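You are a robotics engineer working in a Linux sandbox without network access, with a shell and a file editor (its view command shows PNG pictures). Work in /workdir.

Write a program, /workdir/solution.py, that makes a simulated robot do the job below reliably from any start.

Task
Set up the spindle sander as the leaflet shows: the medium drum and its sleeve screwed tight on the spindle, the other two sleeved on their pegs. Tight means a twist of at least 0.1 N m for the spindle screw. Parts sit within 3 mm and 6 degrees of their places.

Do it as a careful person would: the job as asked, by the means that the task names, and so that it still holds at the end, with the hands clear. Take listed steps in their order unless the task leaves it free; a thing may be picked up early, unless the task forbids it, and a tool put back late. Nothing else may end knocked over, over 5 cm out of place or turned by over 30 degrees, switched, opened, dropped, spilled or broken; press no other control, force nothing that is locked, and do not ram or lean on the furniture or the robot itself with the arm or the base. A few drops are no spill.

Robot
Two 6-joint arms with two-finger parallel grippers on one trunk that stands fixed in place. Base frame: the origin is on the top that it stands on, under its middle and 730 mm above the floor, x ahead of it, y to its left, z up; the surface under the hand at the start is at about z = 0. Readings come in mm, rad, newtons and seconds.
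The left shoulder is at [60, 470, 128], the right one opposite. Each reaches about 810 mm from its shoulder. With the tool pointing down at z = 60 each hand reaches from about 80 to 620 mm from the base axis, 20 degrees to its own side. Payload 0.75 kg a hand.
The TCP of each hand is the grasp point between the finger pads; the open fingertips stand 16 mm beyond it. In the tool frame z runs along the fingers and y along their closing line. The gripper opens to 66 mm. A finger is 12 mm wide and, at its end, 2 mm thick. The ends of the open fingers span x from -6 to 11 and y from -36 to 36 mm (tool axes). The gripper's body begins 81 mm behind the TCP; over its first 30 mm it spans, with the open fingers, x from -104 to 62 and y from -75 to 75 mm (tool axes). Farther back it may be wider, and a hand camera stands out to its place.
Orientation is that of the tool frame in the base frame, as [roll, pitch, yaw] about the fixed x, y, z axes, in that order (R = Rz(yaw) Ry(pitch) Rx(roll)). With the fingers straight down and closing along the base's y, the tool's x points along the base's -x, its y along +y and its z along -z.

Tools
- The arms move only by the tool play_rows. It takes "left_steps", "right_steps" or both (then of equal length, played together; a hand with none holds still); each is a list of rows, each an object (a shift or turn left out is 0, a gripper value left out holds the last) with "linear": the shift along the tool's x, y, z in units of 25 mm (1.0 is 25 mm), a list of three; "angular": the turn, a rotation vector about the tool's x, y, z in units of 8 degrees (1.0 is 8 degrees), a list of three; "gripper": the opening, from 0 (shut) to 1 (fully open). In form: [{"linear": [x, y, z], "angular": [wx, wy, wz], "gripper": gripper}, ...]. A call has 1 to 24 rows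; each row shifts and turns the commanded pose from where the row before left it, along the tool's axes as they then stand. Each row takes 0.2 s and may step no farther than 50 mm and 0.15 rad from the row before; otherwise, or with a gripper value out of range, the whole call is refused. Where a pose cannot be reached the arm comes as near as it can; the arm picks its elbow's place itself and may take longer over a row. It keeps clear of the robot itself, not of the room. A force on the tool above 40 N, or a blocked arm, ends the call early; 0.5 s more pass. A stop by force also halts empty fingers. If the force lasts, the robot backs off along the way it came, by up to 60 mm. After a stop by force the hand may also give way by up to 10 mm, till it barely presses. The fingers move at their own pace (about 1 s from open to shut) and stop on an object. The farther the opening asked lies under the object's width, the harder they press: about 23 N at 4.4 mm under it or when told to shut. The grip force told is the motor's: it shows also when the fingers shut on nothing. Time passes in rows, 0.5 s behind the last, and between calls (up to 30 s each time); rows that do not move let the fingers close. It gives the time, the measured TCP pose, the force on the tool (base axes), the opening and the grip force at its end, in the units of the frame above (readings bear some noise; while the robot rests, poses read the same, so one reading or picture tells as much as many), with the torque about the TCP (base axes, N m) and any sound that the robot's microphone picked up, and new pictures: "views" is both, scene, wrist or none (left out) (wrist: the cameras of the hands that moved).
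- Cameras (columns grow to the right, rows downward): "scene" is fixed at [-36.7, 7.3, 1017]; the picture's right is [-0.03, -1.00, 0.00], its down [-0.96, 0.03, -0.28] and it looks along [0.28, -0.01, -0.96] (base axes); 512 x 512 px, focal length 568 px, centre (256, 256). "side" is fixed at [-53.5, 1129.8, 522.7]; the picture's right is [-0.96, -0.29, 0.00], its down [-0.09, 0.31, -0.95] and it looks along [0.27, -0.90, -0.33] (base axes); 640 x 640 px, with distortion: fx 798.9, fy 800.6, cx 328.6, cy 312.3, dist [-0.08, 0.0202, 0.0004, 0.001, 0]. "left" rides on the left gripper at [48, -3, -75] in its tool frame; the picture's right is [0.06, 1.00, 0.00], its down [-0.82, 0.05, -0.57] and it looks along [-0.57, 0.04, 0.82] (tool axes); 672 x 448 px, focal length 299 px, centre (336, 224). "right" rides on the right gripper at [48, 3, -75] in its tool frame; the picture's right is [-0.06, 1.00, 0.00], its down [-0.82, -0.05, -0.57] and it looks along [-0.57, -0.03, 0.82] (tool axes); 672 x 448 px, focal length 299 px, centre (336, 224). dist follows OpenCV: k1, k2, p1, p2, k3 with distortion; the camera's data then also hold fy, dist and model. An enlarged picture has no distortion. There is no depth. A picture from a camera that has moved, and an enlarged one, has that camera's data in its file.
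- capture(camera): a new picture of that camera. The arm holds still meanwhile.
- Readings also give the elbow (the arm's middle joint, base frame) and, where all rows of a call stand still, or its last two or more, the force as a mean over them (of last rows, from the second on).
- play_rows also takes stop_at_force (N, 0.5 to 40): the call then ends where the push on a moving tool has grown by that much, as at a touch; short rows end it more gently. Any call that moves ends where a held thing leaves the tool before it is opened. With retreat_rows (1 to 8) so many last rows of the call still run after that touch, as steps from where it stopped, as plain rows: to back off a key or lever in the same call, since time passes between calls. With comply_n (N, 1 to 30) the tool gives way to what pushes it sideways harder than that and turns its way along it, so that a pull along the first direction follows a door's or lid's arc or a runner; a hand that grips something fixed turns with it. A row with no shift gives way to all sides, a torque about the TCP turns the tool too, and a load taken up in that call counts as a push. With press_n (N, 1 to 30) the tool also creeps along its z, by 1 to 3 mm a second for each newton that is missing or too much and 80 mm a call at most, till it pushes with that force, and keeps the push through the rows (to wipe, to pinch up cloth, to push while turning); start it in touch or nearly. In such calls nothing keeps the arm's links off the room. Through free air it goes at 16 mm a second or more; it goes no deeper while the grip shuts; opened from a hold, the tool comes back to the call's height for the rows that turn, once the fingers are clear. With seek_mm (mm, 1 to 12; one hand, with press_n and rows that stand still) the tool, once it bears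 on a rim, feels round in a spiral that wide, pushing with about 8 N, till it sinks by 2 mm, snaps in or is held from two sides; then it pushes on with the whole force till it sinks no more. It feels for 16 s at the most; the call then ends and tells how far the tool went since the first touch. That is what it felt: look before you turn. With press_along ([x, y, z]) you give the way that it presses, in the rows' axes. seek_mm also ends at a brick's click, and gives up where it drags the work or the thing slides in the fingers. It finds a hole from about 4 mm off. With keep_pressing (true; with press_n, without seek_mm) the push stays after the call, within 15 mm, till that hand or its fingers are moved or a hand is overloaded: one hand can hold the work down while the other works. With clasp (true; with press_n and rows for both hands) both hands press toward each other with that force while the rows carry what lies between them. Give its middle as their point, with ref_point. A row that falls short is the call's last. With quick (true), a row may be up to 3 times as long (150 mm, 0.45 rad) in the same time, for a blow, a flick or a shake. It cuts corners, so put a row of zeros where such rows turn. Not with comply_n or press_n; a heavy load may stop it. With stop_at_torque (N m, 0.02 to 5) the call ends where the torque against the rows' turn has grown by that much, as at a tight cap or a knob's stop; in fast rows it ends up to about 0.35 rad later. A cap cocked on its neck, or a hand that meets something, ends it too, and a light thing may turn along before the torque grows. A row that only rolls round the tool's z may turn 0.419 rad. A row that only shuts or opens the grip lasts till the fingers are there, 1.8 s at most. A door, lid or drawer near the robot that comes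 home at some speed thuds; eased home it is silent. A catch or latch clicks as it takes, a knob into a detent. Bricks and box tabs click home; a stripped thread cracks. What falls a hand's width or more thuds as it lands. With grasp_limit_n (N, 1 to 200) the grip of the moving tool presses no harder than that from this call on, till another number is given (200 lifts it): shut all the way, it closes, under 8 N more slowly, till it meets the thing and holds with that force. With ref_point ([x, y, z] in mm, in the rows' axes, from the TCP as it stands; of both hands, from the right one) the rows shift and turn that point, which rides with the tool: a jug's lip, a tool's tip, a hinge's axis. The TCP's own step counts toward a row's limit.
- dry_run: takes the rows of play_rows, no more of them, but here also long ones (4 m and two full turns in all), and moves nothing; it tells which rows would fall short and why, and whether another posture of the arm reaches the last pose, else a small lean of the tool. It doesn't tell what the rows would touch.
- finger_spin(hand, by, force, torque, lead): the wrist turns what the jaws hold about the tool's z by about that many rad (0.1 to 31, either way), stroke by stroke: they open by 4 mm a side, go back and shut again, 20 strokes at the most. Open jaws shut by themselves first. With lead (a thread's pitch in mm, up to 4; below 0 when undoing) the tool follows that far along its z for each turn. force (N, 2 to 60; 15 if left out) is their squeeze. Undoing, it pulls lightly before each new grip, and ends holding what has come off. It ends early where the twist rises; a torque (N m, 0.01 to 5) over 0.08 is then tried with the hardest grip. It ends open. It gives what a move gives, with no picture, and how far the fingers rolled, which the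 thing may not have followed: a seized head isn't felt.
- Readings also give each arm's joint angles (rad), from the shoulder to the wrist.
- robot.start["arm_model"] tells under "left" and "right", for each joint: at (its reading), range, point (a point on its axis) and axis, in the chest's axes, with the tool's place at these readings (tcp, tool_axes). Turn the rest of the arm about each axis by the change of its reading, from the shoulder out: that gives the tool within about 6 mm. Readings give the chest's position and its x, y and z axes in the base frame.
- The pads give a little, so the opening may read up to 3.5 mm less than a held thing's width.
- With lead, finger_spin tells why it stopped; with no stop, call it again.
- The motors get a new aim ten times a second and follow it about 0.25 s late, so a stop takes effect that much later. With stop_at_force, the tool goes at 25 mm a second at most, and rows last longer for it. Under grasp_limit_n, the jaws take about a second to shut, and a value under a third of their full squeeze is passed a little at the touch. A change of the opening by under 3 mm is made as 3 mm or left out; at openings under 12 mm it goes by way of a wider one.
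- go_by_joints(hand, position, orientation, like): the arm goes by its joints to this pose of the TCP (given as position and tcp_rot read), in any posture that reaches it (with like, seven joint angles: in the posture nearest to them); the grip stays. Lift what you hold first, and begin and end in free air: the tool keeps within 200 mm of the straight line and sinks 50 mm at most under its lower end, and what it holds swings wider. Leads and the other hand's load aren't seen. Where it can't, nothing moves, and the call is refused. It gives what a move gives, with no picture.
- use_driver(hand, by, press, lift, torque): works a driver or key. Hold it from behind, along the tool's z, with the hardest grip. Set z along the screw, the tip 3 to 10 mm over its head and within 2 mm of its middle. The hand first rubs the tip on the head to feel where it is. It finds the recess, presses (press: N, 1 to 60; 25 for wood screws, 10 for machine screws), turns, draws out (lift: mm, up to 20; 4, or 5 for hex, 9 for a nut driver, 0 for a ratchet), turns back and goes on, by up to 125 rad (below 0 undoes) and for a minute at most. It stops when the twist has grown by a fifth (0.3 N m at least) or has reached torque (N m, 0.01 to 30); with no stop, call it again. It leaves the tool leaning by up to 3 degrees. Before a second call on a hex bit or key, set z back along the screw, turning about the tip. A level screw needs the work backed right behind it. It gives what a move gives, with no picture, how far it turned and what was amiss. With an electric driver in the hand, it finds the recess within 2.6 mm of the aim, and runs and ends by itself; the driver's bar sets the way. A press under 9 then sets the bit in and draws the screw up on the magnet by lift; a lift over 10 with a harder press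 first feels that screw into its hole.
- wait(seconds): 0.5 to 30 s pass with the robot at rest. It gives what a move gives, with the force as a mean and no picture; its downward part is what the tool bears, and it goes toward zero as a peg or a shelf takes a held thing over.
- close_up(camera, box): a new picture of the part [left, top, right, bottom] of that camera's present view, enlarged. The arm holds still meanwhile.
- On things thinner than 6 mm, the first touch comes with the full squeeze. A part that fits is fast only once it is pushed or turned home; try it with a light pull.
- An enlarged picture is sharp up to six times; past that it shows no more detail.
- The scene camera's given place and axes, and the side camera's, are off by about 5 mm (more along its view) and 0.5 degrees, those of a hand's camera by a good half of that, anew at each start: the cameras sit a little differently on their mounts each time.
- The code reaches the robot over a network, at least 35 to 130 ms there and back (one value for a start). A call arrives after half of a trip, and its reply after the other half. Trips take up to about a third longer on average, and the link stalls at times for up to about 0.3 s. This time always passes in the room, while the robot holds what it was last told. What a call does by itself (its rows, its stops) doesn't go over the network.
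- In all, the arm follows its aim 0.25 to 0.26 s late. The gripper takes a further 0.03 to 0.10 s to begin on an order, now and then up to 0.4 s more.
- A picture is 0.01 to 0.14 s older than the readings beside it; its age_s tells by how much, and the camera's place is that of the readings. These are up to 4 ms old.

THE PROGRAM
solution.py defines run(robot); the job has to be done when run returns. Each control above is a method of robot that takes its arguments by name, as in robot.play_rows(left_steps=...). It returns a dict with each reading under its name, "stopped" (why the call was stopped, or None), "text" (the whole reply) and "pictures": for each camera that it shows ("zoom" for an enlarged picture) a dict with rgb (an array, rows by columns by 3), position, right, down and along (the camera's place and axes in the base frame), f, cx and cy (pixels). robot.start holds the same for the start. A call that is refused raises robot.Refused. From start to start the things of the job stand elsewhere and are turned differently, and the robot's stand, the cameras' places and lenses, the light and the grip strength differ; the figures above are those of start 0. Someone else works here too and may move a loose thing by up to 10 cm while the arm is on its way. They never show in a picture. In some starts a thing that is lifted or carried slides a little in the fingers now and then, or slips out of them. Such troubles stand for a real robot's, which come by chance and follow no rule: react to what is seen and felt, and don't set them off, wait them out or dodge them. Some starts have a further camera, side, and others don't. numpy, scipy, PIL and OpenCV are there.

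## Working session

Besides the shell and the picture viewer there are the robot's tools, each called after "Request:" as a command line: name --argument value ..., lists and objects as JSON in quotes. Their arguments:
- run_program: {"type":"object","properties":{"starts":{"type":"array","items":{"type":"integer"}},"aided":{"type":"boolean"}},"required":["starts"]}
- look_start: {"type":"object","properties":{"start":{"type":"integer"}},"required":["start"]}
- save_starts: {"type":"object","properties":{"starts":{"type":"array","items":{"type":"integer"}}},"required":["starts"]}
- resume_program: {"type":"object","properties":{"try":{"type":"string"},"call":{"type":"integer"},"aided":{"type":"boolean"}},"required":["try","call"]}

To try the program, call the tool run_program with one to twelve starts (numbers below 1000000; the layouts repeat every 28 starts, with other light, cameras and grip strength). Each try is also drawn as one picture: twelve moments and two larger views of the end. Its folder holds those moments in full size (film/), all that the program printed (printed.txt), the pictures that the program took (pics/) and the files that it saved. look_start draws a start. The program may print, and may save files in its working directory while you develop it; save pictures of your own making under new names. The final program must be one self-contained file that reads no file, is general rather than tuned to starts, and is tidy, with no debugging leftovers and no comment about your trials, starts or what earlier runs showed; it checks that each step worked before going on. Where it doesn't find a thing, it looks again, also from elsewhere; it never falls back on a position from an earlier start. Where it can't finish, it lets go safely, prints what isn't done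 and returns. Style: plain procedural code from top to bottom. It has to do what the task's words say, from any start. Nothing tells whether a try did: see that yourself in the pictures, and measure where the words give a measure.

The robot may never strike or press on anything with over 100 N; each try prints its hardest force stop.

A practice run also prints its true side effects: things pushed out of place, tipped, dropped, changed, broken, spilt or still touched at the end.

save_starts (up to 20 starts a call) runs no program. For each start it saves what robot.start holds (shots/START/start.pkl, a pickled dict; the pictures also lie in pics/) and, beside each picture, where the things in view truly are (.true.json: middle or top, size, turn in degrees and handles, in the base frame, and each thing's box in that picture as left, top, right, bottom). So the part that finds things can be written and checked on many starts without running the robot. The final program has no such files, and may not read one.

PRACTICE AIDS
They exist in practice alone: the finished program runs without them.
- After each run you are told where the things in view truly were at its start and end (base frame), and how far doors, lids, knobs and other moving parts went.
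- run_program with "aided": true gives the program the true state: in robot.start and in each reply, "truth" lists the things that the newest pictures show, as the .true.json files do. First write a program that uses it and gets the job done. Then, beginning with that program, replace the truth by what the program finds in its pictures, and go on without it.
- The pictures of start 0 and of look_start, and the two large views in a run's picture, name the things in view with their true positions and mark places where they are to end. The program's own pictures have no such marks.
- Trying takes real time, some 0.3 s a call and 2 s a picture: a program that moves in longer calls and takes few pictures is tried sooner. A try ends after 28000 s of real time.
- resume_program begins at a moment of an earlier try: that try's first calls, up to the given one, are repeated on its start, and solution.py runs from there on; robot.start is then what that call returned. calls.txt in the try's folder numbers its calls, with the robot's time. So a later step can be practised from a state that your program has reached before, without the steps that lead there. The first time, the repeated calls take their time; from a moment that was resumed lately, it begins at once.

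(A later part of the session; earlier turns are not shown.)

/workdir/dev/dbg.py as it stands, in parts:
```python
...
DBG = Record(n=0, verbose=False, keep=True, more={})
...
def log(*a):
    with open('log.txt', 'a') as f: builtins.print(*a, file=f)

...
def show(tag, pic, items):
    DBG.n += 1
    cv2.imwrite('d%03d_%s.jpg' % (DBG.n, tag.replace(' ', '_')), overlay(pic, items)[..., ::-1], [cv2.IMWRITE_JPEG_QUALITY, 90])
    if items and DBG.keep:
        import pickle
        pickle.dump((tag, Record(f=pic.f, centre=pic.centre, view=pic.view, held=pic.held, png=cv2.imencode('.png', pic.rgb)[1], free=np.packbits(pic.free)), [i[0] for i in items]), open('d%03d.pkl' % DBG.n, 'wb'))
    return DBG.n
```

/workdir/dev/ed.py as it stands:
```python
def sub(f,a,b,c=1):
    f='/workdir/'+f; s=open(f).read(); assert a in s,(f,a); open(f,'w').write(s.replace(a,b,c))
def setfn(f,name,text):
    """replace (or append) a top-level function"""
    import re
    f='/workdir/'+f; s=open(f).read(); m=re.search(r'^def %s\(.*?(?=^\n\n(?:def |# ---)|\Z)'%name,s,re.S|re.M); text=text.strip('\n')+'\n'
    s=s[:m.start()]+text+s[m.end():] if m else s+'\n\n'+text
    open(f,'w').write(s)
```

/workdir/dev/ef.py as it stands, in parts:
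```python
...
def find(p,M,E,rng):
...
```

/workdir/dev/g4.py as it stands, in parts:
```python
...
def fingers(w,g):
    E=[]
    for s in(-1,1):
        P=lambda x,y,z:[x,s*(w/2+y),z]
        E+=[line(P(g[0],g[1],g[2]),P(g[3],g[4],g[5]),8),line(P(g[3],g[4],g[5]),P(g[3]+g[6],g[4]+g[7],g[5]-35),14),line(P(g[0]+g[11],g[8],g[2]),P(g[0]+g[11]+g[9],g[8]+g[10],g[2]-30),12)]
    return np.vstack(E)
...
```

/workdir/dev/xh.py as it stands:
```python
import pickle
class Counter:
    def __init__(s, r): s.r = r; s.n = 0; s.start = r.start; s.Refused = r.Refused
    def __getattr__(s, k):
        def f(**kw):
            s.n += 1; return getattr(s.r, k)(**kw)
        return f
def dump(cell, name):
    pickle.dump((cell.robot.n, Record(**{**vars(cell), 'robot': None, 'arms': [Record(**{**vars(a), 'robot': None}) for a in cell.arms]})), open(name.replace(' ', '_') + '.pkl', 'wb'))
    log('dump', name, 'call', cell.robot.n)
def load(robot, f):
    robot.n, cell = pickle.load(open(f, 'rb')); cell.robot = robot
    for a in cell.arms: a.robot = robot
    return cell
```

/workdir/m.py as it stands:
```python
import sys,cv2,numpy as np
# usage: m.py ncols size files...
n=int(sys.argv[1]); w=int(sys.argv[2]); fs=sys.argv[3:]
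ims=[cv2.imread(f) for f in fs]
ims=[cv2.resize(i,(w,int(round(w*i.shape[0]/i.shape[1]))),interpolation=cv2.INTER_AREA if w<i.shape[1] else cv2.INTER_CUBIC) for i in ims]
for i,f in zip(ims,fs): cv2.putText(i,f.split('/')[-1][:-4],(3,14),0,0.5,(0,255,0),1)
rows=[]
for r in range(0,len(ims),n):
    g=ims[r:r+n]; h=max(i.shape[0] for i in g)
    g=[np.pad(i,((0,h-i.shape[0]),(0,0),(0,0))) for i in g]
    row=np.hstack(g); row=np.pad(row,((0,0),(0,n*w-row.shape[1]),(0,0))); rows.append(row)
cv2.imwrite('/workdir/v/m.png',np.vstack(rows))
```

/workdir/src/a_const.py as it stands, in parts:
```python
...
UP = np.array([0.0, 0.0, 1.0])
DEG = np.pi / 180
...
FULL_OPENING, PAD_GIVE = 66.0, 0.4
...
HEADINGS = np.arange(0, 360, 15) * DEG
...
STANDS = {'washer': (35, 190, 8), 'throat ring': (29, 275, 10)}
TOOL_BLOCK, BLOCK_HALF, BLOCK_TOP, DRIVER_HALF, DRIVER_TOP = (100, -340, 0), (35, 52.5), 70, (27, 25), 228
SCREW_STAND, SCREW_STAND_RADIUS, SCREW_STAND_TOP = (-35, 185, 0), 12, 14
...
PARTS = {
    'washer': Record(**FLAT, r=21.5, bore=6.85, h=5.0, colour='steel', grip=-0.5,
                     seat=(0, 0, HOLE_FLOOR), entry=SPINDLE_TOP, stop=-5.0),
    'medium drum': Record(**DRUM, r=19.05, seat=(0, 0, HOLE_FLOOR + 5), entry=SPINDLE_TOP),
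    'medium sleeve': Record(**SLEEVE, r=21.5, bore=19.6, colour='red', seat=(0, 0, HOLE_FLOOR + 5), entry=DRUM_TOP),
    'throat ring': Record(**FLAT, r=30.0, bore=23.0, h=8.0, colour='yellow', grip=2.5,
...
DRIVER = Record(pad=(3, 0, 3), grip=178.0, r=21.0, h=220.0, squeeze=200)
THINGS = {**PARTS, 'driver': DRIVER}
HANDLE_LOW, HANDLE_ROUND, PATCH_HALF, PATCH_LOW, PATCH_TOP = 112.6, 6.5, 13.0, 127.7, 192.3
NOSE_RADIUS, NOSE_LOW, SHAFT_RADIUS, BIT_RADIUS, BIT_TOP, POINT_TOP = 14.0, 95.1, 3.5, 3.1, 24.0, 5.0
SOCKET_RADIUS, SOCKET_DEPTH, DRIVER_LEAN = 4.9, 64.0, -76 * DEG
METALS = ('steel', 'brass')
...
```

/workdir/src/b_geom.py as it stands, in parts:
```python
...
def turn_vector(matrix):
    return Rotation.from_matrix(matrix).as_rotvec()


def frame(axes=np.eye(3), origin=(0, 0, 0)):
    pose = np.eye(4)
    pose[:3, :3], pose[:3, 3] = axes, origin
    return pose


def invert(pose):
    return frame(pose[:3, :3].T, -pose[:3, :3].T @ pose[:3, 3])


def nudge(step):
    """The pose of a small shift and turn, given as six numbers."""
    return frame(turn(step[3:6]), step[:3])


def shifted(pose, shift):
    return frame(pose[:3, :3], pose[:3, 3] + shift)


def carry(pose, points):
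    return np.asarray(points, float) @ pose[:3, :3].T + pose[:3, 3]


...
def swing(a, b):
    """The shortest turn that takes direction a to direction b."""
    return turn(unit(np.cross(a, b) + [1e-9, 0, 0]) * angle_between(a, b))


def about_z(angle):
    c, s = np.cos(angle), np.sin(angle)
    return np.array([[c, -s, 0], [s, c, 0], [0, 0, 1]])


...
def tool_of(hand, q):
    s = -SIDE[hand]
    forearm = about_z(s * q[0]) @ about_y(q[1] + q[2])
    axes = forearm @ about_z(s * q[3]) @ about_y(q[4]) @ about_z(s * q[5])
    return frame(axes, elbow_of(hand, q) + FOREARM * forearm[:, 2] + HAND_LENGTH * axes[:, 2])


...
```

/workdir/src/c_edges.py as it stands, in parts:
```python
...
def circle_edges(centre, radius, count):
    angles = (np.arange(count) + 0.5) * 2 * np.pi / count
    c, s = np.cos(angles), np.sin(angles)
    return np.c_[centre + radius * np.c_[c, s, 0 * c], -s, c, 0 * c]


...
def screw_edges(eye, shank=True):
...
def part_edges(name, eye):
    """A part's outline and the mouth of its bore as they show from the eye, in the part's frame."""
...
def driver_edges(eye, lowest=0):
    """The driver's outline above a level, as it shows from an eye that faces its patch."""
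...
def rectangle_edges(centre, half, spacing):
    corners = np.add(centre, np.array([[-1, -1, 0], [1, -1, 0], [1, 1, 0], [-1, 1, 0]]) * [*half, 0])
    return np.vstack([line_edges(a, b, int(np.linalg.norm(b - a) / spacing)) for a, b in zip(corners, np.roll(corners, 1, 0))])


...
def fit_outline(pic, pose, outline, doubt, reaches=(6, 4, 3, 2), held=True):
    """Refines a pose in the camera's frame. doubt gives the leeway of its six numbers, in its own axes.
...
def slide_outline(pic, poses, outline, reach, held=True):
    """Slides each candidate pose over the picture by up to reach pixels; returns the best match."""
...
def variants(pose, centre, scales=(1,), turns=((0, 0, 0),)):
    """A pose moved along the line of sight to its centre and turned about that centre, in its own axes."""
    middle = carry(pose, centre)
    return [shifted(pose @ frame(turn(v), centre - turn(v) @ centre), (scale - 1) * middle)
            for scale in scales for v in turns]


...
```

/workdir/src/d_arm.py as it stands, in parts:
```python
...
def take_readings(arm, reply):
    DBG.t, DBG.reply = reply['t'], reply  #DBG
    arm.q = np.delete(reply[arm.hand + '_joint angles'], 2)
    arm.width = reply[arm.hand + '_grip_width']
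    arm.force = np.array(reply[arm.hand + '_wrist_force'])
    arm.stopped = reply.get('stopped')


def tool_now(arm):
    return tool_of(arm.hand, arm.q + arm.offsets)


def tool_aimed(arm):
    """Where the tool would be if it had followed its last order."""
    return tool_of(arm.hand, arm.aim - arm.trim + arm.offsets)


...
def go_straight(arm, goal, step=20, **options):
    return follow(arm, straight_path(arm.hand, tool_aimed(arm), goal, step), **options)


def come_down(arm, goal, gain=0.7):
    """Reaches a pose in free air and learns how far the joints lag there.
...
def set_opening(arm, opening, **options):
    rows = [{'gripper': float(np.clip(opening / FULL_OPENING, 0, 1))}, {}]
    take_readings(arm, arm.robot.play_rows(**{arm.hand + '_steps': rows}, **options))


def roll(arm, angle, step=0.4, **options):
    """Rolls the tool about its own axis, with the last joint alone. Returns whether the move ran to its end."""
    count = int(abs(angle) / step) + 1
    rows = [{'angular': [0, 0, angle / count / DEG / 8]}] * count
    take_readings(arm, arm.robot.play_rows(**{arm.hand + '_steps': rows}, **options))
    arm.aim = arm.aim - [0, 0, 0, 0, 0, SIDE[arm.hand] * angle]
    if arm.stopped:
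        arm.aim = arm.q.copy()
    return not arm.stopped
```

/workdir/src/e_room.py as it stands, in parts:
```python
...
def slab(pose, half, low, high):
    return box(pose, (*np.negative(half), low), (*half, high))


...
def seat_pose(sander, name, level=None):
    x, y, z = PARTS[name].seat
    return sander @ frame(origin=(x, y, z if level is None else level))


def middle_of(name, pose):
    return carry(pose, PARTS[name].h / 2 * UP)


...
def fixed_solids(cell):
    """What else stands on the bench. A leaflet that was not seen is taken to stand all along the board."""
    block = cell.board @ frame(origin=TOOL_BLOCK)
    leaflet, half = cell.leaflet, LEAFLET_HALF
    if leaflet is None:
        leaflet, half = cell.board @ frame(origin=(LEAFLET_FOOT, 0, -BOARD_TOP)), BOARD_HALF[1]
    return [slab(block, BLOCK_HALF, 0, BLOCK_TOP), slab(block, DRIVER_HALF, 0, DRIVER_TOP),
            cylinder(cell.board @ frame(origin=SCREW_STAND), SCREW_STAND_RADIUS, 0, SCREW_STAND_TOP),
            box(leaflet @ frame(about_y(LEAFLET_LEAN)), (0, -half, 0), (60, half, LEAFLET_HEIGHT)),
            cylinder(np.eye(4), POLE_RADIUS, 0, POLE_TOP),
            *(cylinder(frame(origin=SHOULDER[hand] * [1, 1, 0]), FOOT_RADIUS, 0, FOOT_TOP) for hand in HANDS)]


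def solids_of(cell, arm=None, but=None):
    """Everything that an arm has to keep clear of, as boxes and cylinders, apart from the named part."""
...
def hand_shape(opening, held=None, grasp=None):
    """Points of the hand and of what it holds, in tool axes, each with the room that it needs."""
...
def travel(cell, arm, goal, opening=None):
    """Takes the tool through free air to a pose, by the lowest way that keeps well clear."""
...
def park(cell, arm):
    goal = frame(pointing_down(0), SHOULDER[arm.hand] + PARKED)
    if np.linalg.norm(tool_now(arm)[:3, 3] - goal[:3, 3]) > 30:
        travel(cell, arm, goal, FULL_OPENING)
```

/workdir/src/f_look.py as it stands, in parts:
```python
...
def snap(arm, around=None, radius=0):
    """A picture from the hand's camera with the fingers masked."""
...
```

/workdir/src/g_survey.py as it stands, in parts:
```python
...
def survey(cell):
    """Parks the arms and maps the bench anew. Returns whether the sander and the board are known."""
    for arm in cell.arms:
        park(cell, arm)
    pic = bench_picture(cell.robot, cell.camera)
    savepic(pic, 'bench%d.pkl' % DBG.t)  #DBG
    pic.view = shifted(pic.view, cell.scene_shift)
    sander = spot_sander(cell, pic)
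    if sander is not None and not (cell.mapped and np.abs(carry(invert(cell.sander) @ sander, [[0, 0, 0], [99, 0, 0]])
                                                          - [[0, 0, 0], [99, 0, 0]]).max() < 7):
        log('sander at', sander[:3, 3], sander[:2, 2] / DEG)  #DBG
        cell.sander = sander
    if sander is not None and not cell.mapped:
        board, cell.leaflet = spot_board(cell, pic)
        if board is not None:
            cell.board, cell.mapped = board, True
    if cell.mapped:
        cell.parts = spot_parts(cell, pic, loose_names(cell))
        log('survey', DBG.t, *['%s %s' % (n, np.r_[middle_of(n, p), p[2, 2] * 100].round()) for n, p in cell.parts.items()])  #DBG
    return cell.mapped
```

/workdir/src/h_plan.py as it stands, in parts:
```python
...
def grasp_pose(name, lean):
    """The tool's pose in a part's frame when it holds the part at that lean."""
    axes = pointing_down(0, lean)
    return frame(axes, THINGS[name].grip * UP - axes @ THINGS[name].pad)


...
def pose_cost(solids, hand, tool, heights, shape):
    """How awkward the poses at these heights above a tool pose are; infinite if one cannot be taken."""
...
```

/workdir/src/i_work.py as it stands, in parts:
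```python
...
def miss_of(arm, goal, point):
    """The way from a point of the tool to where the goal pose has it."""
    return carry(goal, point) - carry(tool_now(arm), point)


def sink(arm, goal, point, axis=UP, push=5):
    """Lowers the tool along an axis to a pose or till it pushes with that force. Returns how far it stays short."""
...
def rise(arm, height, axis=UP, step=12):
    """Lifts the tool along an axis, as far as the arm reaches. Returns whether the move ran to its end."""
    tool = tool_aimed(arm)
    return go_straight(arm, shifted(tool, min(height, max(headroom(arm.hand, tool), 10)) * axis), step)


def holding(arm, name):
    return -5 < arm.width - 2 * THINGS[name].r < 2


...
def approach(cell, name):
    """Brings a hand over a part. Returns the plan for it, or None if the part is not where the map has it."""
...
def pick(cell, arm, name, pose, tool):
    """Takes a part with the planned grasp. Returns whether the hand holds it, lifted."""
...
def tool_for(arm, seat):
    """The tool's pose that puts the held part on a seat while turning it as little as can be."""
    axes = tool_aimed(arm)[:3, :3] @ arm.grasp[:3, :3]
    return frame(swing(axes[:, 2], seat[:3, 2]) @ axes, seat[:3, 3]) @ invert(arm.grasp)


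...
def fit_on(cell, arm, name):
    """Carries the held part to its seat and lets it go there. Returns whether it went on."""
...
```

View /workdir/v/m.png

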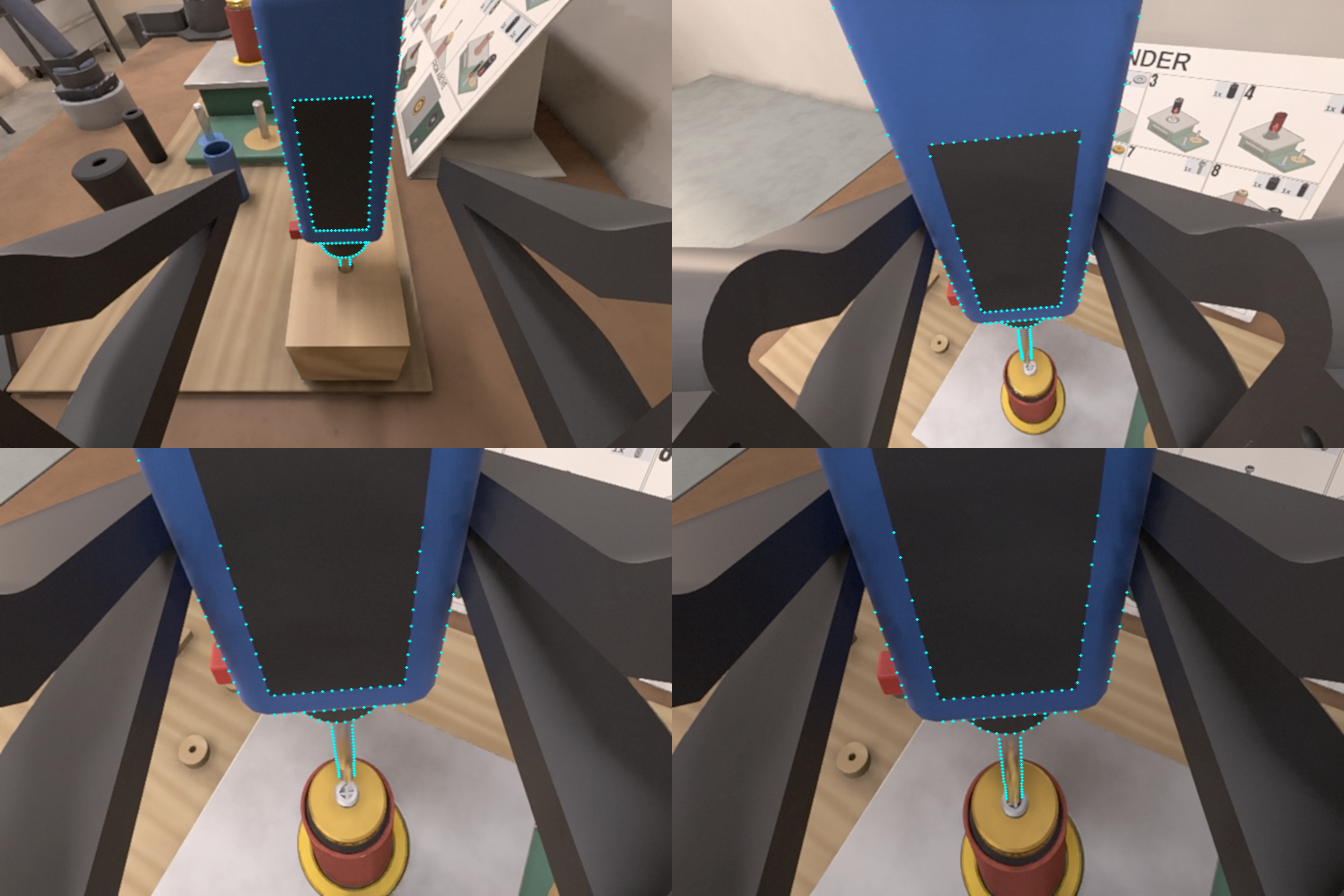

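```bash
cd /workdir && cat dev/tr.py; cat > /tmp/e.py <<'EOF'
exec(open('/workdir/dev/ed.py').read())
sub('src/a_const.py','112.6, 6.5, 13.0, 127.7, 192.3','113.3, 6.3, 13.0, 127.7, 192.3')
sub('src/a_const.py','14.0, 95.1, 3.5, 3.1, 24.0, 5.0','14.0, 94.7, 3.3, 3.0, 24.0, 5.0')
sub('src/a_const.py','TOOL_BLOCK, BLOCK_HALF, BLOCK_TOP, DRIVER_HALF, DRIVER_TOP = (100, -340, 0), (35, 52.5), 70, (27, 25), 228','TOOL_BLOCK, BLOCK_HALF, BLOCK_TOP, DRIVER_HALF = (100, -340, 0), (35, 52.5), 70, (27, 25)')
sub('src/a_const.py','SOCKET_RADIUS, SOCKET_DEPTH, DRIVER_LEAN = 4.9, 64.0, -76 * DEG','SOCKET_RADIUS, SOCKET_DEPTH, DRIVER_LEAN, DRIVER_PRESS = 4.9, 64.0, -76 * DEG, 10')
sub('src/e_room.py','''    block = cell.board @ frame(origin=TOOL_BLOCK)
''','''    driver = DRIVER.h * all(arm.held != 'driver' for arm in cell.arms)
''')
sub('src/e_room.py','''    return [slab(block, BLOCK_HALF, 0, BLOCK_TOP), slab(block, DRIVER_HALF, 0, DRIVER_TOP),''','''    return [slab(cell.stand, BLOCK_HALF[::-1], SOCKET_DEPTH - BLOCK_TOP, SOCKET_DEPTH),
            slab(cell.stand, DRIVER_HALF[::-1], 0, driver + 2),''')
sub('src/e_room.py','travel(cell, arm, goal, FULL_OPENING)','travel(cell, arm, goal, None if arm.held else FULL_OPENING)')
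sub('src/e_room.py','''def middle_of(''','''def stand_on(board):
    """The driver's pose in its block, with a patch facing the board's right end."""
    return board @ frame(about_z(-90 * DEG), np.add(TOOL_BLOCK, (BLOCK_TOP - SOCKET_DEPTH) * UP))


def middle_of(''')
sub('src/g_survey.py','cell.board, cell.mapped = board, True','cell.board, cell.stand, cell.mapped = board, stand_on(board), True')
s=open('/workdir/src/d_arm.py').read(); s=s[:s.index('\n\ndef roll')]; open('/workdir/src/d_arm.py','w').write(s)
setfn('src/d_arm.py','settle','''
def settle(arm):
    """Orders the arm by its joints to where it stands in free air, so that its commanded pose is known again."""
    arm.aim = arm.q.copy()
    tool = tool_of(arm.hand, arm.aim)
    take_readings(arm, arm.robot.go_by_joints(hand=arm.hand, position=tool[:3, 3].tolist(),
                                              orientation=Rotation.from_matrix(tool[:3, :3]).as_euler('xyz').tolist(),
                                              like=np.insert(arm.aim, 2, 0).tolist()))
''')
sub('src/d_arm.py',"    arm.stopped = reply.get('stopped')\n","    arm.stopped = reply.get('stopped')\n    arm.heard = reply.get('text', '').partition('heard:')[2]\n")
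EOF
python3 /tmp/e.py
cat > src/j_driver.py <<'EOF'


# ---------------------------------------------------------------- tightening the screw

def fit_driver(pic, guess, lowest, reach):
    """The driver's pose in the camera's frame, searched within reach pixels, or None."""
    middle = DRIVER.grip * UP

    def outline(eye):
        return driver_edges(eye + middle, lowest) - np.r_[middle, 0, 0, 0]

    guess = guess @ frame(origin=middle)
    scales = 1 + np.linspace(-1, 1, 5) * reach / 400
    starts = [guess] + [slide_outline(pic, variants(guess @ nudge([0, 0, z, 0, tilt, 0]), np.zeros(3), scales),
                                      outline, reach, False) for z in (-10, 0, 10) for tilt in (-0.07, 0, 0.07)]
    pose, share, _ = max((fit_outline(pic, start, outline, [3, 3, 3, 0.03, 0.04, 0.04], (8, 6, 4, 3, 2), False)
                          for start in starts), key=lambda found: found[1])
    log('  driver', show('driver', pic, [(pose, outline, False)]), round(share, 2), (invert(guess) @ pose)[:3, 3], turn_vector((invert(guess) @ pose)[:3, :3]) / DEG)  #DBG
    return pose @ frame(origin=-middle) if share > 0.65 else None


def measure_driver(arm):
    """Measures how the driver sits in the fingers. Returns whether it was seen there."""
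    pic = snap(arm)
    for reach in (10, 60):
        pose = fit_driver(pic, invert(arm.mount) @ arm.grasp, 0, reach)
        if pose is not None:
            arm.grasp = arm.mount @ pose
            return holding(arm, 'driver')
    return False


def look_past_driver(arm, place, radius):
    pic = snap(arm, carry(invert(tool_now(arm) @ arm.mount), place), radius)
    pic.held = 'driver', invert(arm.mount) @ arm.grasp
    return pic


def find_head(arm, expected, reach):
    """The pose of the screw head's top, searched within reach mm by way of the disc under it, or None."""
    screw, disc = PARTS['screw'], PARTS['clamp disc']

    def disc_outline(eye):
        edges = part_edges('clamp disc', eye)
        return edges[np.hypot(edges[:, 0], edges[:, 1]) > disc.r - 2]

    def head_outline(eye):
        return screw_edges(eye + screw.h * UP, False) - np.r_[screw.h * UP, 0, 0, 0]

    pic = look_past_driver(arm, carry(expected, -8 * UP), disc.r + 4 + reach)
    guess = invert(pic.view) @ expected @ frame(origin=-(disc.h + 7) * UP)
    starts = [slide_outline(pic, [pose], disc_outline, int((reach + 2) * pic.f / guess[2, 3]))
              for pose in variants(guess, np.zeros(3), (0.97, 0.985, 1, 1.015, 1.03))]
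    below, share, _ = max((fit_outline(pic, start, disc_outline, [3, 3, 4, 0.003, 0.003, 0.001]) for start in starts),
                          key=lambda found: found[1])
    head, head_share, _ = max((fit_outline(pic, below @ frame(origin=(disc.h + height) * UP), head_outline,
                                           [0.3, 0.3, 2, 0.002, 0.002, 0.001], (4, 3, 2)) for height in (4, 6, 8, 10)),
                              key=lambda found: found[1])
    log('  head', show('head', pic, [(head, head_outline, True), (below, disc_outline, True), (pic.held[1], driver_edges, False)]), round(share, 2), round(head_share, 2), (invert(below) @ head)[:3, 3], (invert(expected) @ pic.view @ head)[:3, 3])  #DBG
    return pic.view @ head if share > 0.4 and head_share > 0.5 else None


def find_socket(arm, expected, reach):
    """The pose of the mouth of the driver's hole in its block, searched within reach mm, or None."""
    def outline(eye):
        return np.vstack([rectangle_edges([0, 0, 0], BLOCK_HALF[::-1], 4), circle_edges([0, 0, 0], SOCKET_RADIUS, 60)])

    pic = look_past_driver(arm, expected[:3, 3], 50 + reach)
    guess = invert(pic.view) @ expected
    turns = [(0, 0, a * DEG) for a in (-6, -3, 0, 3, 6)]
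    guess = slide_outline(pic, variants(guess, np.zeros(3), (1,), turns), outline, int((reach + 2) * pic.f / guess[2, 3]))
    pose, share, _ = fit_outline(pic, guess, outline, [3, 3, 3, 0.003, 0.003, 0.04])
    log('  socket', show('socket', pic, [(pose, outline, True), (pic.held[1], driver_edges, False)]), round(share, 2), (invert(expected) @ pic.view @ pose)[:3, 3])  #DBG
    return pic.view @ pose if share > 0.45 else None


def aim_driver(cell, arm, find, target, leeway):
    """Brings the driver's tip just over a target. Returns the target's pose as last seen, or None."""
    solids, shape, axis = solids_of(cell, arm), hand_shape(2 * DRIVER.r), target[:3, 2]
    headings = HEADINGS if find is find_head else [0]
    tools = [target @ frame(about_z(heading)) @ invert(arm.grasp) for heading in headings]
    tool = min(tools, key=lambda tool: pose_cost(solids, arm.hand, tool, (-15, 15, 45), shape))
    if not travel(cell, arm, shifted(tool, 45 * axis)):
        return None
    for height, gain, reach in [(28, 0.9, 16), (14, 0.8, 5)] + [(5, 0.6, 2)] * 10:
        come_down(arm, tool_for(arm, shifted(target, height * axis)), gain)
        target = find(arm, target, reach) if measure_driver(arm) else None
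        if target is None:
            return None
        over = invert(target) @ tool_now(arm) @ arm.grasp
        log(' tip', over[:3, 3], over[:2, 2] / DEG, arm.force)  #DBG
        if height < 10 and np.hypot(*over[:2, 3]) < leeway:
            return target
        leeway += 0.05
    return None


def take_driver(cell, arm):
    """Takes the driver by its sides, so that the camera sees its tip. Returns whether the hand holds it, lifted."""
    grasp = grasp_pose('driver', DRIVER_LEAN)
    travel(cell, arm, cell.stand @ frame(origin=(120, 0, 20)) @ grasp, FULL_OPENING)
    for back, reach in ((120, 120), (80, 30), (52, 12)):
        come_down(arm, cell.stand @ frame(origin=(back, 0, 0)) @ grasp, 0.9)
        pic = snap(arm)
        pose = fit_driver(pic, invert(pic.view) @ cell.stand, SOCKET_DEPTH, reach)
        if pose is None:
            return False
        driver = pic.view @ pose
        cell.stand = frame(swing(driver[:3, 2], UP) @ driver[:3, :3], driver[:3, 3])
    go_straight(arm, driver @ frame(origin=(8, 0, 0)) @ grasp, 8)
    go_straight(arm, shifted(driver @ grasp, 0.7 * miss_of(arm, tool_aimed(arm), DRIVER.pad)), 4)
    log('  at driver', miss_of(arm, driver @ grasp, DRIVER.pad) @ driver[:3, :3], arm.force)  #DBG
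    set_opening(arm, 0, grasp_limit_n=DRIVER.squeeze)
    arm.grasp = invert(tool_now(arm)) @ driver
    if not measure_driver(arm):
        leave_driver(cell, arm)
        return False
    arm.held = 'driver'
    return rise(arm, SOCKET_DEPTH + 36, step=8) and measure_driver(arm)


def leave_driver(cell, arm):
    set_opening(arm, FULL_OPENING)
    arm.held = None
    go_straight(arm, shifted(tool_aimed(arm), 80 * cell.stand[:3, 0] + 10 * UP), 10)


def drive_screw(cell, arm):
    """Presses the driver on the screw, which makes it run. Returns whether its clutch let go on the seated screw."""
    seated = seat_pose(cell.sander, 'screw') @ frame(origin=PARTS['screw'].h * UP)
    head = aim_driver(cell, arm, find_head, seated @ frame(origin=4 * UP), 0.7)
    if head is None:
        return False
    axis, clicked = head[:3, 2], False
    sink(arm, tool_for(arm, shifted(head, -2 * axis)), arm.grasp[:3, 3], axis)
    for spell in range(6):
        take_readings(arm, arm.robot.play_rows(**{arm.hand + '_steps': [{}] * 20}, press_n=DRIVER_PRESS + spell // 3 * 2,
                                               press_along=(-arm.grasp[:3, 2]).tolist()))
        tip = carry(invert(head) @ tool_now(arm), arm.grasp[:3, 3])
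        log(' press', tip, arm.force, DBG.reply[arm.hand + '_torque'], arm.heard, DBG.t)  #DBG
        clicked = 'click' in arm.heard
        if clicked or arm.stopped or tip[2] < -22 or np.hypot(*tip[:2]) > 25:
            break
    for step in range(12):
        if carry(invert(head) @ tool_now(arm), arm.grasp[:3, 3])[2] < 22:
            go_straight(arm, shifted(tool_aimed(arm), 15 * axis), 8)
    settle(arm)
    log(' settled', (arm.q - arm.aim) / DEG, DBG.t)  #DBG
    return clicked


def return_driver(cell, arm):
    """Sets the driver back into its block. Returns whether it stands there."""
    mouth = aim_driver(cell, arm, find_socket, cell.stand @ frame(origin=SOCKET_DEPTH * UP), 1.0)
    if mouth is None:
        return False
    cell.stand, tip = mouth @ frame(origin=-SOCKET_DEPTH * UP), arm.grasp[:3, 3]
    if sink(arm, tool_for(arm, shifted(mouth, -12 * UP)), tip) < 6:
        go_straight(arm, tool_for(arm, shifted(cell.stand, 6 * UP)), 5, stop_at_force=20)
        sink(arm, tool_for(arm, cell.stand), tip)
    log(' returned', carry(invert(cell.stand) @ tool_now(arm), tip), arm.force)  #DBG
    if measure_driver(arm) and carry(invert(cell.stand) @ tool_now(arm), arm.grasp[:3, 3])[2] < 15:
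        leave_driver(cell, arm)
        return True
    rise(arm, SOCKET_DEPTH + 20)
    return False


def tighten(cell):
    """Tightens the screw with the driver and puts that back. Returns whether both worked."""
    other, arm = cell.arms
    park(cell, other)
    if not any(take_driver(cell, arm) for attempt in range(3) if not arm.held):
        return False
    tight = any(drive_screw(cell, arm) for attempt in range(4) if holding(arm, 'driver'))
    return any(return_driver(cell, arm) for attempt in range(4) if holding(arm, 'driver')) and tight
EOF
cat > dev/res.py <<'EOF'
RESUME='/workdir/runs/019_start0/screw.pkl'
EOF
cat > dev/x12.py <<'EOF'
def run(robot):
    robot = Counter(robot); cell = load(robot, RESUME); DBG.t=robot.start['t']; DBG.reply=robot.start; log('=====')
    cell.stand=stand_on(cell.board)
    log('tight',tighten(cell)); dump(cell,'tight')
    for name in list(PARTS)[6:]:
        log('=====',name,DBG.t)
        plan=approach(cell,name)
        if not (plan and pick(cell,plan.arm,name,plan.pose,plan.tool) and fit_on(cell,plan.arm,name)): return
        dump(cell,name)
EOF
python3 build.py dev/res.py dev/xh.py dev/x12.py
```

```text
TN={'washer':'bottom washer','medium drum':'medium rubber drum','medium sleeve':'medium sanding sleeve','throat ring':'throat ring','clamp disc':'clamp disc','screw':'spindle screw','large drum':'large rubber drum','small drum':'small rubber drum','large sleeve':'large sanding sleeve','small sleeve':'small sanding sleeve'}
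def new_cell(robot):
    return Record(robot=robot, arms=[new_arm(robot, h) for h in HANDS], fitted=[], parts={})
def truth_survey(cell, truth):
    T = {t['name']: t for t in truth}; s = T['spindle sander']
    R = about_z(s['yaw'] * DEG); cell.sander = frame(R, np.array(s['centre']) - R @ [47.5, 0, 0])
    b = T.get('spindle sander board')
    if b: cell.board = frame(about_z((b['yaw'] + 90) * DEG), b['centre'])
    for n, p in PARTS.items():
        if TN[n] in T:
            t = T[TN[n]]; R = about_z(t['yaw'] * DEG) @ about_y(t['tilt'] * DEG)
            cell.parts[n] = frame(R, np.array(t['centre']) - R @ [0, 0, p.h / 2])
def save_scene(cell):
    import pickle
    told = cell.robot.start['pictures']['scene']; out = []
    full = as_picture(told)
    c = project(full, carry(invert(full.view) @ cell.board, [(x, y, z) for x in (-260, 260) for y in (-470, 470) for z in (0, 80)]))
    lo, hi = np.clip(c.min(0), 0, 512), np.clip(c.max(0), 0, 512)
    out.append(cell.robot.close_up(camera='scene', box=[0, 0, 512, 512])['pictures']['zoom'])
    pickle.dump((cell.robot.start.get('truth'), out), open('scene.pkl', 'wb'))
1701 lines
```

Request:
resume_program --try "019_start0" --call 286

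```text
start 0: the program ran to its end; ended at 655 s after 145 calls; force stops 0; side effects: none; picture: runs/034_start0/film.png
truly, at the start (base frame, mm): spindle sander middle [281.0, -39.0, 82.0], turned -89.0 degrees; bottom washer middle [354.0, 155.0, 23.0], turned -89.0 degrees; medium rubber drum middle [425.0, -25.0, 47.0], turned 12.0 degrees; medium sanding sleeve middle [309.0, 324.0, 47.0], turned -42.0 degrees; small rubber drum middle [164.0, -151.0, 47.0], turned 176.0 degrees; small sanding sleeve middle [293.0, -229.0, 47.0], turned 69.0 degrees; large rubber drum middle [180.0, -250.0, 47.0], turned 97.0 degrees; large sanding sleeve middle [416.0, -250.0, 47.0], turned -121.0 degrees; throat ring middle [347.0, 240.0, 26.0], turned -89.0 degrees; clamp disc middle [267.0, -320.0, 17.0], turned 31.0 degrees; spindle screw middle [266.0, 268.0, 16.0], turned 11.0 degrees; spindle sander board middle [321.0, -36.0, 12.0], turned -89.0 degrees; electric cross screwdriver middle [424.0, -374.0, 171.0], turned -89.0 degrees; way bar (green end pushed in: it drives in; red: o middle [420.0, -374.0, 120.0], slid to 5.0 (shut -5.0, open 5.0); electric cross screwdriver shaft middle [425.0, -374.0, 67.0], turned to -0.0 degrees (shut 0.0, open 360.0); tool block middle [425.0, -374.0, 47.0], turned -89.0 degrees
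truly, at the end (base frame, mm): spindle sander middle [281.0, -39.0, 82.0], turned -89.0 degrees; medium rubber drum middle [281.0, 9.0, 114.0], turned 58.0 degrees; medium sanding sleeve middle [281.0, 9.0, 113.0], turned -76.0 degrees; small rubber drum middle [237.0, -128.0, 63.0], turned 106.0 degrees; small sanding sleeve middle [294.0, -229.0, 47.0], turned 69.0 degrees; large rubber drum middle [314.0, -128.0, 63.0], turned 112.0 degrees; large sanding sleeve middle [416.0, -250.0, 47.0], turned -121.0 degrees; throat ring middle [280.0, 9.0, 78.0], turned -106.0 degrees; clamp disc middle [281.0, 9.0, 153.0], turned -62.0 degrees; spindle screw middle [281.0, 9.0, 149.0], turned -139.0 degrees; electric cross screwdriver middle [425.0, -373.0, 171.0], turned -90.0 degrees; way bar (green end pushed in: it drives in; red: o middle [419.0, -373.0, 121.0], slid to 5.0 (shut -5.0, open 5.0); tool block middle [423.0, -374.0, 47.0], turned -89.0 degrees; spindle sander board middle [321.0, -36.0, 12.0], turned -89.0 degrees; spindle sander leaflet middle [600.0, 18.0, 133.0], turned -91.0 degrees
truly, parts that move: way bar (green end pushed in: it drives in; red: o slides from -5 (shut) to 5 (open) mm: 5 at the start, 5 to 5 on the way, 5 at the end; electric cross screwdriver shaft turns from 0 (shut) to 360 (open) degrees: -0 at the start, -2337.9 to 0.4 on the way, -2337.8 at the end
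```

```bash
cd /workdir && ./lg | cut -c1-150
```

```text
=====
travel left 0 0 10.9 [31. 277.]
travel right 0 0 1.5 [183. 81.]
 driver 1 0.96 [-2.03 -7.07 -0.02] [1.27 0.12 -0.93]
 driver 2 0.93 [1.26 -3.71 0.48] [1.24 0.31 -0.07]
 driver 3 0.98 [1.45 -3.31 -0.08] [1.26 0.39 0.17]
 at driver [-0.63 -0.03 1.49] [2.4 -1.1 -1.4]
 driver 4 0.76 [0.12 0.13 0.29] [0.06 -0.14 -0.1]
 driver 5 0.88 [0. 0. -0.05] [0.02 -0.02 0.]
travel right 1 1 17.1 [41. 49.]
 driver 6 0.93 [0.07 -0.05 -0.32] [-0.02 0.11 -0.31]
 head 7 0.79 0.88 [0.11 0.19 16.45] [2.04 3.74 -0.59]
 tip [-7.09 -11.01 32.65] [1.04 -0.32] [-0.6 0.1 -1.3]
 driver 8 0.97 [0.02 -0.03 0.08] [-0.01 -0.02 0.05]
 head 9 0.82 0.87 [0.06 0.13 16.17] [-0.63 -0. 0.24]
 tip [0.29 1.18 13.74] [0.1 -0.23] [-0.6 1.1 -1.6]
 driver 10 0.96 [-0. -0.01 -0.04] [-0.02 -0.01 -0.02]
 head 11 0.74 0.91 [0.07 0.16 16.18] [0.38 -0.6 -0.75]
 tip [1.13 -0.17 4.84] [-0.18 0.21] [-0.6 -1. -3.]
 driver 12 0.94 [0.02 0. 0.01] [0.02 0.01 -0.08]
 head 13 0.79 0.87 [0.08 0.17 16.31] [0.02 0.54 0.61]
 tip [-1.3 -0.88 5.09] [0.46 -0.11] [-0.6 -0.2 -1.9]
 driver 14 0.96 [0.02 -0.01 0.01] [-0.01 0.02 -0.02]
 head 15 0.79 0.88 [0.11 0.17 16.25] [-0.1 -0.04 -0.61]
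 tip [-1.17 -0.29 6.88] [0. -0.09] [-0.6 0.5 -1.1]
 driver 16 0.96 [0.02 0. -0.01] [-0.01 0.02 -0.05]
 head 17 0.79 0.9 [0.14 0.09 16.52] [-0.21 -0.12 1.79]
 tip [0.49 0.76 5.52] [0.08 -0.16] [0.1 1.6 -1.9]
 sink -2.5 3.7 [0.3 -0.2 -1.7]
 sink -1.0 1.6 [-0.1 1. -1.4]
 sink -0.0 -0.7 [-0.3 0.7 -1.5]
 press [-2.55 6.54 -7.11] [-1.4 0.4 6.3] [-0.1, 0.19, 0.09] 505.6
 press [-2.19 7.56 -10.72] [-0.1 1.4 7.5] [-0.04, 0.04, 0.25] click 510.1
 settled [-0.11 0.8 0.23 0.69 0.17 -0.11] 516.7
travel right 1 1 18.5 [36. 45.]
 driver 18 0.98 [0.37 0.28 -0.66] [-0.98 3.76 0.96]
 socket 19 0.76 [0.32 -3.1 2.52]
 tip [-4.32 6.1 19.01] [3. 1.04] [1.6 -0.2 -1.5]
 driver 20 0.99 [0.04 -0.01 0.09] [0. 0.03 0.01]
 socket 21 0.62 [0.12 0.13 -0.57]
 tip [1.62 0.31 13.27] [0.14 -0.07] [0.7 0. -2.5]
 driver 22 0.99 [-0.01 -0. -0.02] [-0.01 0.02 0.04]
 socket 23 0.63 [-0.49 -0.59 0.56]
 tip [-0.34 -0.29 5.44] [0.08 0.13] [1.3 -0.2 -1.3]
 sink -2.5 3.0 [-0.4 -0.8 -1.4]
 sink -1.3 1.3 [0.4 0.5 -1.9]
 sink -0.3 1.3 [0.2 0.3 -0.8]
 sink 0.7 -0.8 [1. 0. -1.4]
 sink -2.5 2.6 [-1.1 0.5 -0.2]
 sink -1.5 1.2 [0.1 -0.1 0.]
 sink -0.5 0.1 [1.2 -0.1 -1.5]
 returned [1.8 0.4 0.08] [1.2 -0.1 -1.5]
 driver 24 0.9 [0.01 0. -0.05] [-0.03 -0.05 0.02]
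tight True
dump tight call 358
===== large drum 555.6
plan large drum 1.3 right 0 555.6
travel right 4 1 6.6 [40. 79.]
 over 25 [0.8 0.18 0.09] {'large drum': 5}
plan large drum 1.2 right 0 565.5
travel right 0 0 54.5 [78. 79.]
 over 26 [0.77 0.18 0.13] {'large drum': 2}
 part large drum 27 1 [178.58 -250.41 46.76] [1.18 0.14 -1.41] [-0. 0.01 1.]
 part large drum 28 1 [178.42 -250.58 47.1] [-0.16 -0.17 0.34] [-0. 0.01 1.]
 pick miss [-0.01 0.73] 0.4
 sink -2.5 3.4 [-0.1 -0.1 1.2]
 sink -1.2 0.6 [0.4 0.9 1.6]
 at grasp [-0.97 -0.1 -0.56] [0.4 0.9 1.6] 576.6
 width -1.0999999999999943 6.5
 held large drum 29 1 [0.81 -0.2 -0.02] [-0.2 -0.27 -0.] y 0.0
travel right 0 0 14.0 [65. 40.]
 sander 30 0.79 80 [0.99 1.25 0.7] [-0.02 0.09 -0.17]
 sander 31 0.81 81 [-0.49 -0.15 -0.23] [-0.04 0.11 -0.12]
 sander 32 0.85 84 [0.15 0.3 -0.25] [0.01 0.04 0.02]
 hover [0.05 0.3 4.18] [-0.17 0.13] [-0.2 0.6 0.3]
 sink -2.5 3.0 [0. 0.5 -0.6]
 sink -1.3 0.7 [1.5 1.7 -0.3]
 sander 33 0.86 83 [0.04 0.19 0.98] [0.05 -0. 0.01]
 entered [0.69 -0.06 -6.21] [-0.13 0.07] [1.5 1.7 -0.3]
 sink -2.5 3.0 [0.2 0.5 -0.7]
 sink -1.3 1.6 [-0.6 1.1 1.]
 sink -0.3 1.6 [-0.8 -0.1 4.2]
 sink 0.7 1.6 [-2.3 -0.3 7.5]
 down 1.6 [0.8 0.49 1.56] [0.26 0.11] [-2.3 -0.3 7.5]
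dump large drum call 392
===== small drum 604.3
plan small drum 1.7 right 0 604.3
travel right 0 0 4.6 [27. 81.]
 over 34 [0.7 0.14] {'small drum': 4}
 part small drum 35 1 [164.76 -151.55 46.3] [-0.89 3.69 -0.47] [-0. 0.01 1.]
 part small drum 36 0.99 [164.67 -150.87 46.39] [-0.1 0.68 0.09] [-0. 0.01 1.]
 pick miss [0.51 1.04] 0.6
 sink -2.5 3.0 [0.3 0.8 1.3]
 sink -1.3 1.5 [0.2 0.6 1.8]
 sink -0.3 1.0 [0. 0.3 1.4]
 sink 0.7 -0.5 [-0.6 0.7 0.8]
 at grasp [-1.4 -0.47 0.53] [-0.6 0.7 0.8] 619.1
 width -1.5999999999999979 6.7
 held small drum 37 0.98 [1.43 0.28 0.78] [0.29 -1.61 0.] y -0.02
travel right 0 0 10.4 [67. 36.]
 sander 38 0.85 50 [0.88 0.26 -0.8] [0.12 0.07 -0.09]
 sander 39 0.88 49 [0.71 0.45 0.28] [0.08 -0.01 0.02]
 sander 40 0.88 46 [0.12 -0.09 0.02] [-0.01 0.03 -0.06]
 hover [0.31 -0.77 4.24] [-0.22 -0.23] [-0.4 0.6 1.4]
 changed 0.85 2.0
 held small drum 41 0.83 [-0.15 -0.03 1.41] [-0.1 -0.88 0.] y 0.05
 sander 42 0.91 51 [-0.36 -0.23 -0.04] [0.04 -0. 0.05]
 hover [0.03 1.96 7.81] [-0.2 -0.61] [0.7 -0.5 0.6]
 sander 43 0.9 47 [0.55 0.3 0.44] [0.05 0. 0.03]
 hover [0.44 -0.79 4.99] [-0.07 -0.08] [-0.2 0.4 0.3]
 sander 44 0.89 47 [-1.13 0.32 0.19] [0.04 -0.02 0.07]
 hover [-0.23 0.27 4.09] [0.26 0.11] [-0.2 0.8 1.2]
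 sink -2.5 1.3 [0.4 0.7 1.1]
 sink -1.5 0.5 [0. 0.3 1.2]
 sander 45 0.88 42 [0.8 -0.51 -0.45] [-0.02 0.05 -0.1]
 entered [-0.04 0.08 -5.11] [0.2 0.14] [0. 0.3 1.2]
 sink -2.5 5.5 [-0.6 0. 8.8]
 down 5.5 [-0.96 -0.77 5.48] [0.36 0.18] [-0.6 0. 8.8]
dump small drum call 428
===== large sleeve 650.8
plan large sleeve 2.3 right 0 650.8
travel right 0 0 2.0 [32. 25.]
 over 46 [0.05 0.04 0.02] {}
```

```bash
cd /workdir; cd runs/034_start0; python3 ../../m.py 2 600 d046_over.jpg d023_socket.jpg d045_sander.jpg d004_driver.jpg
```

```text
(no output)
```

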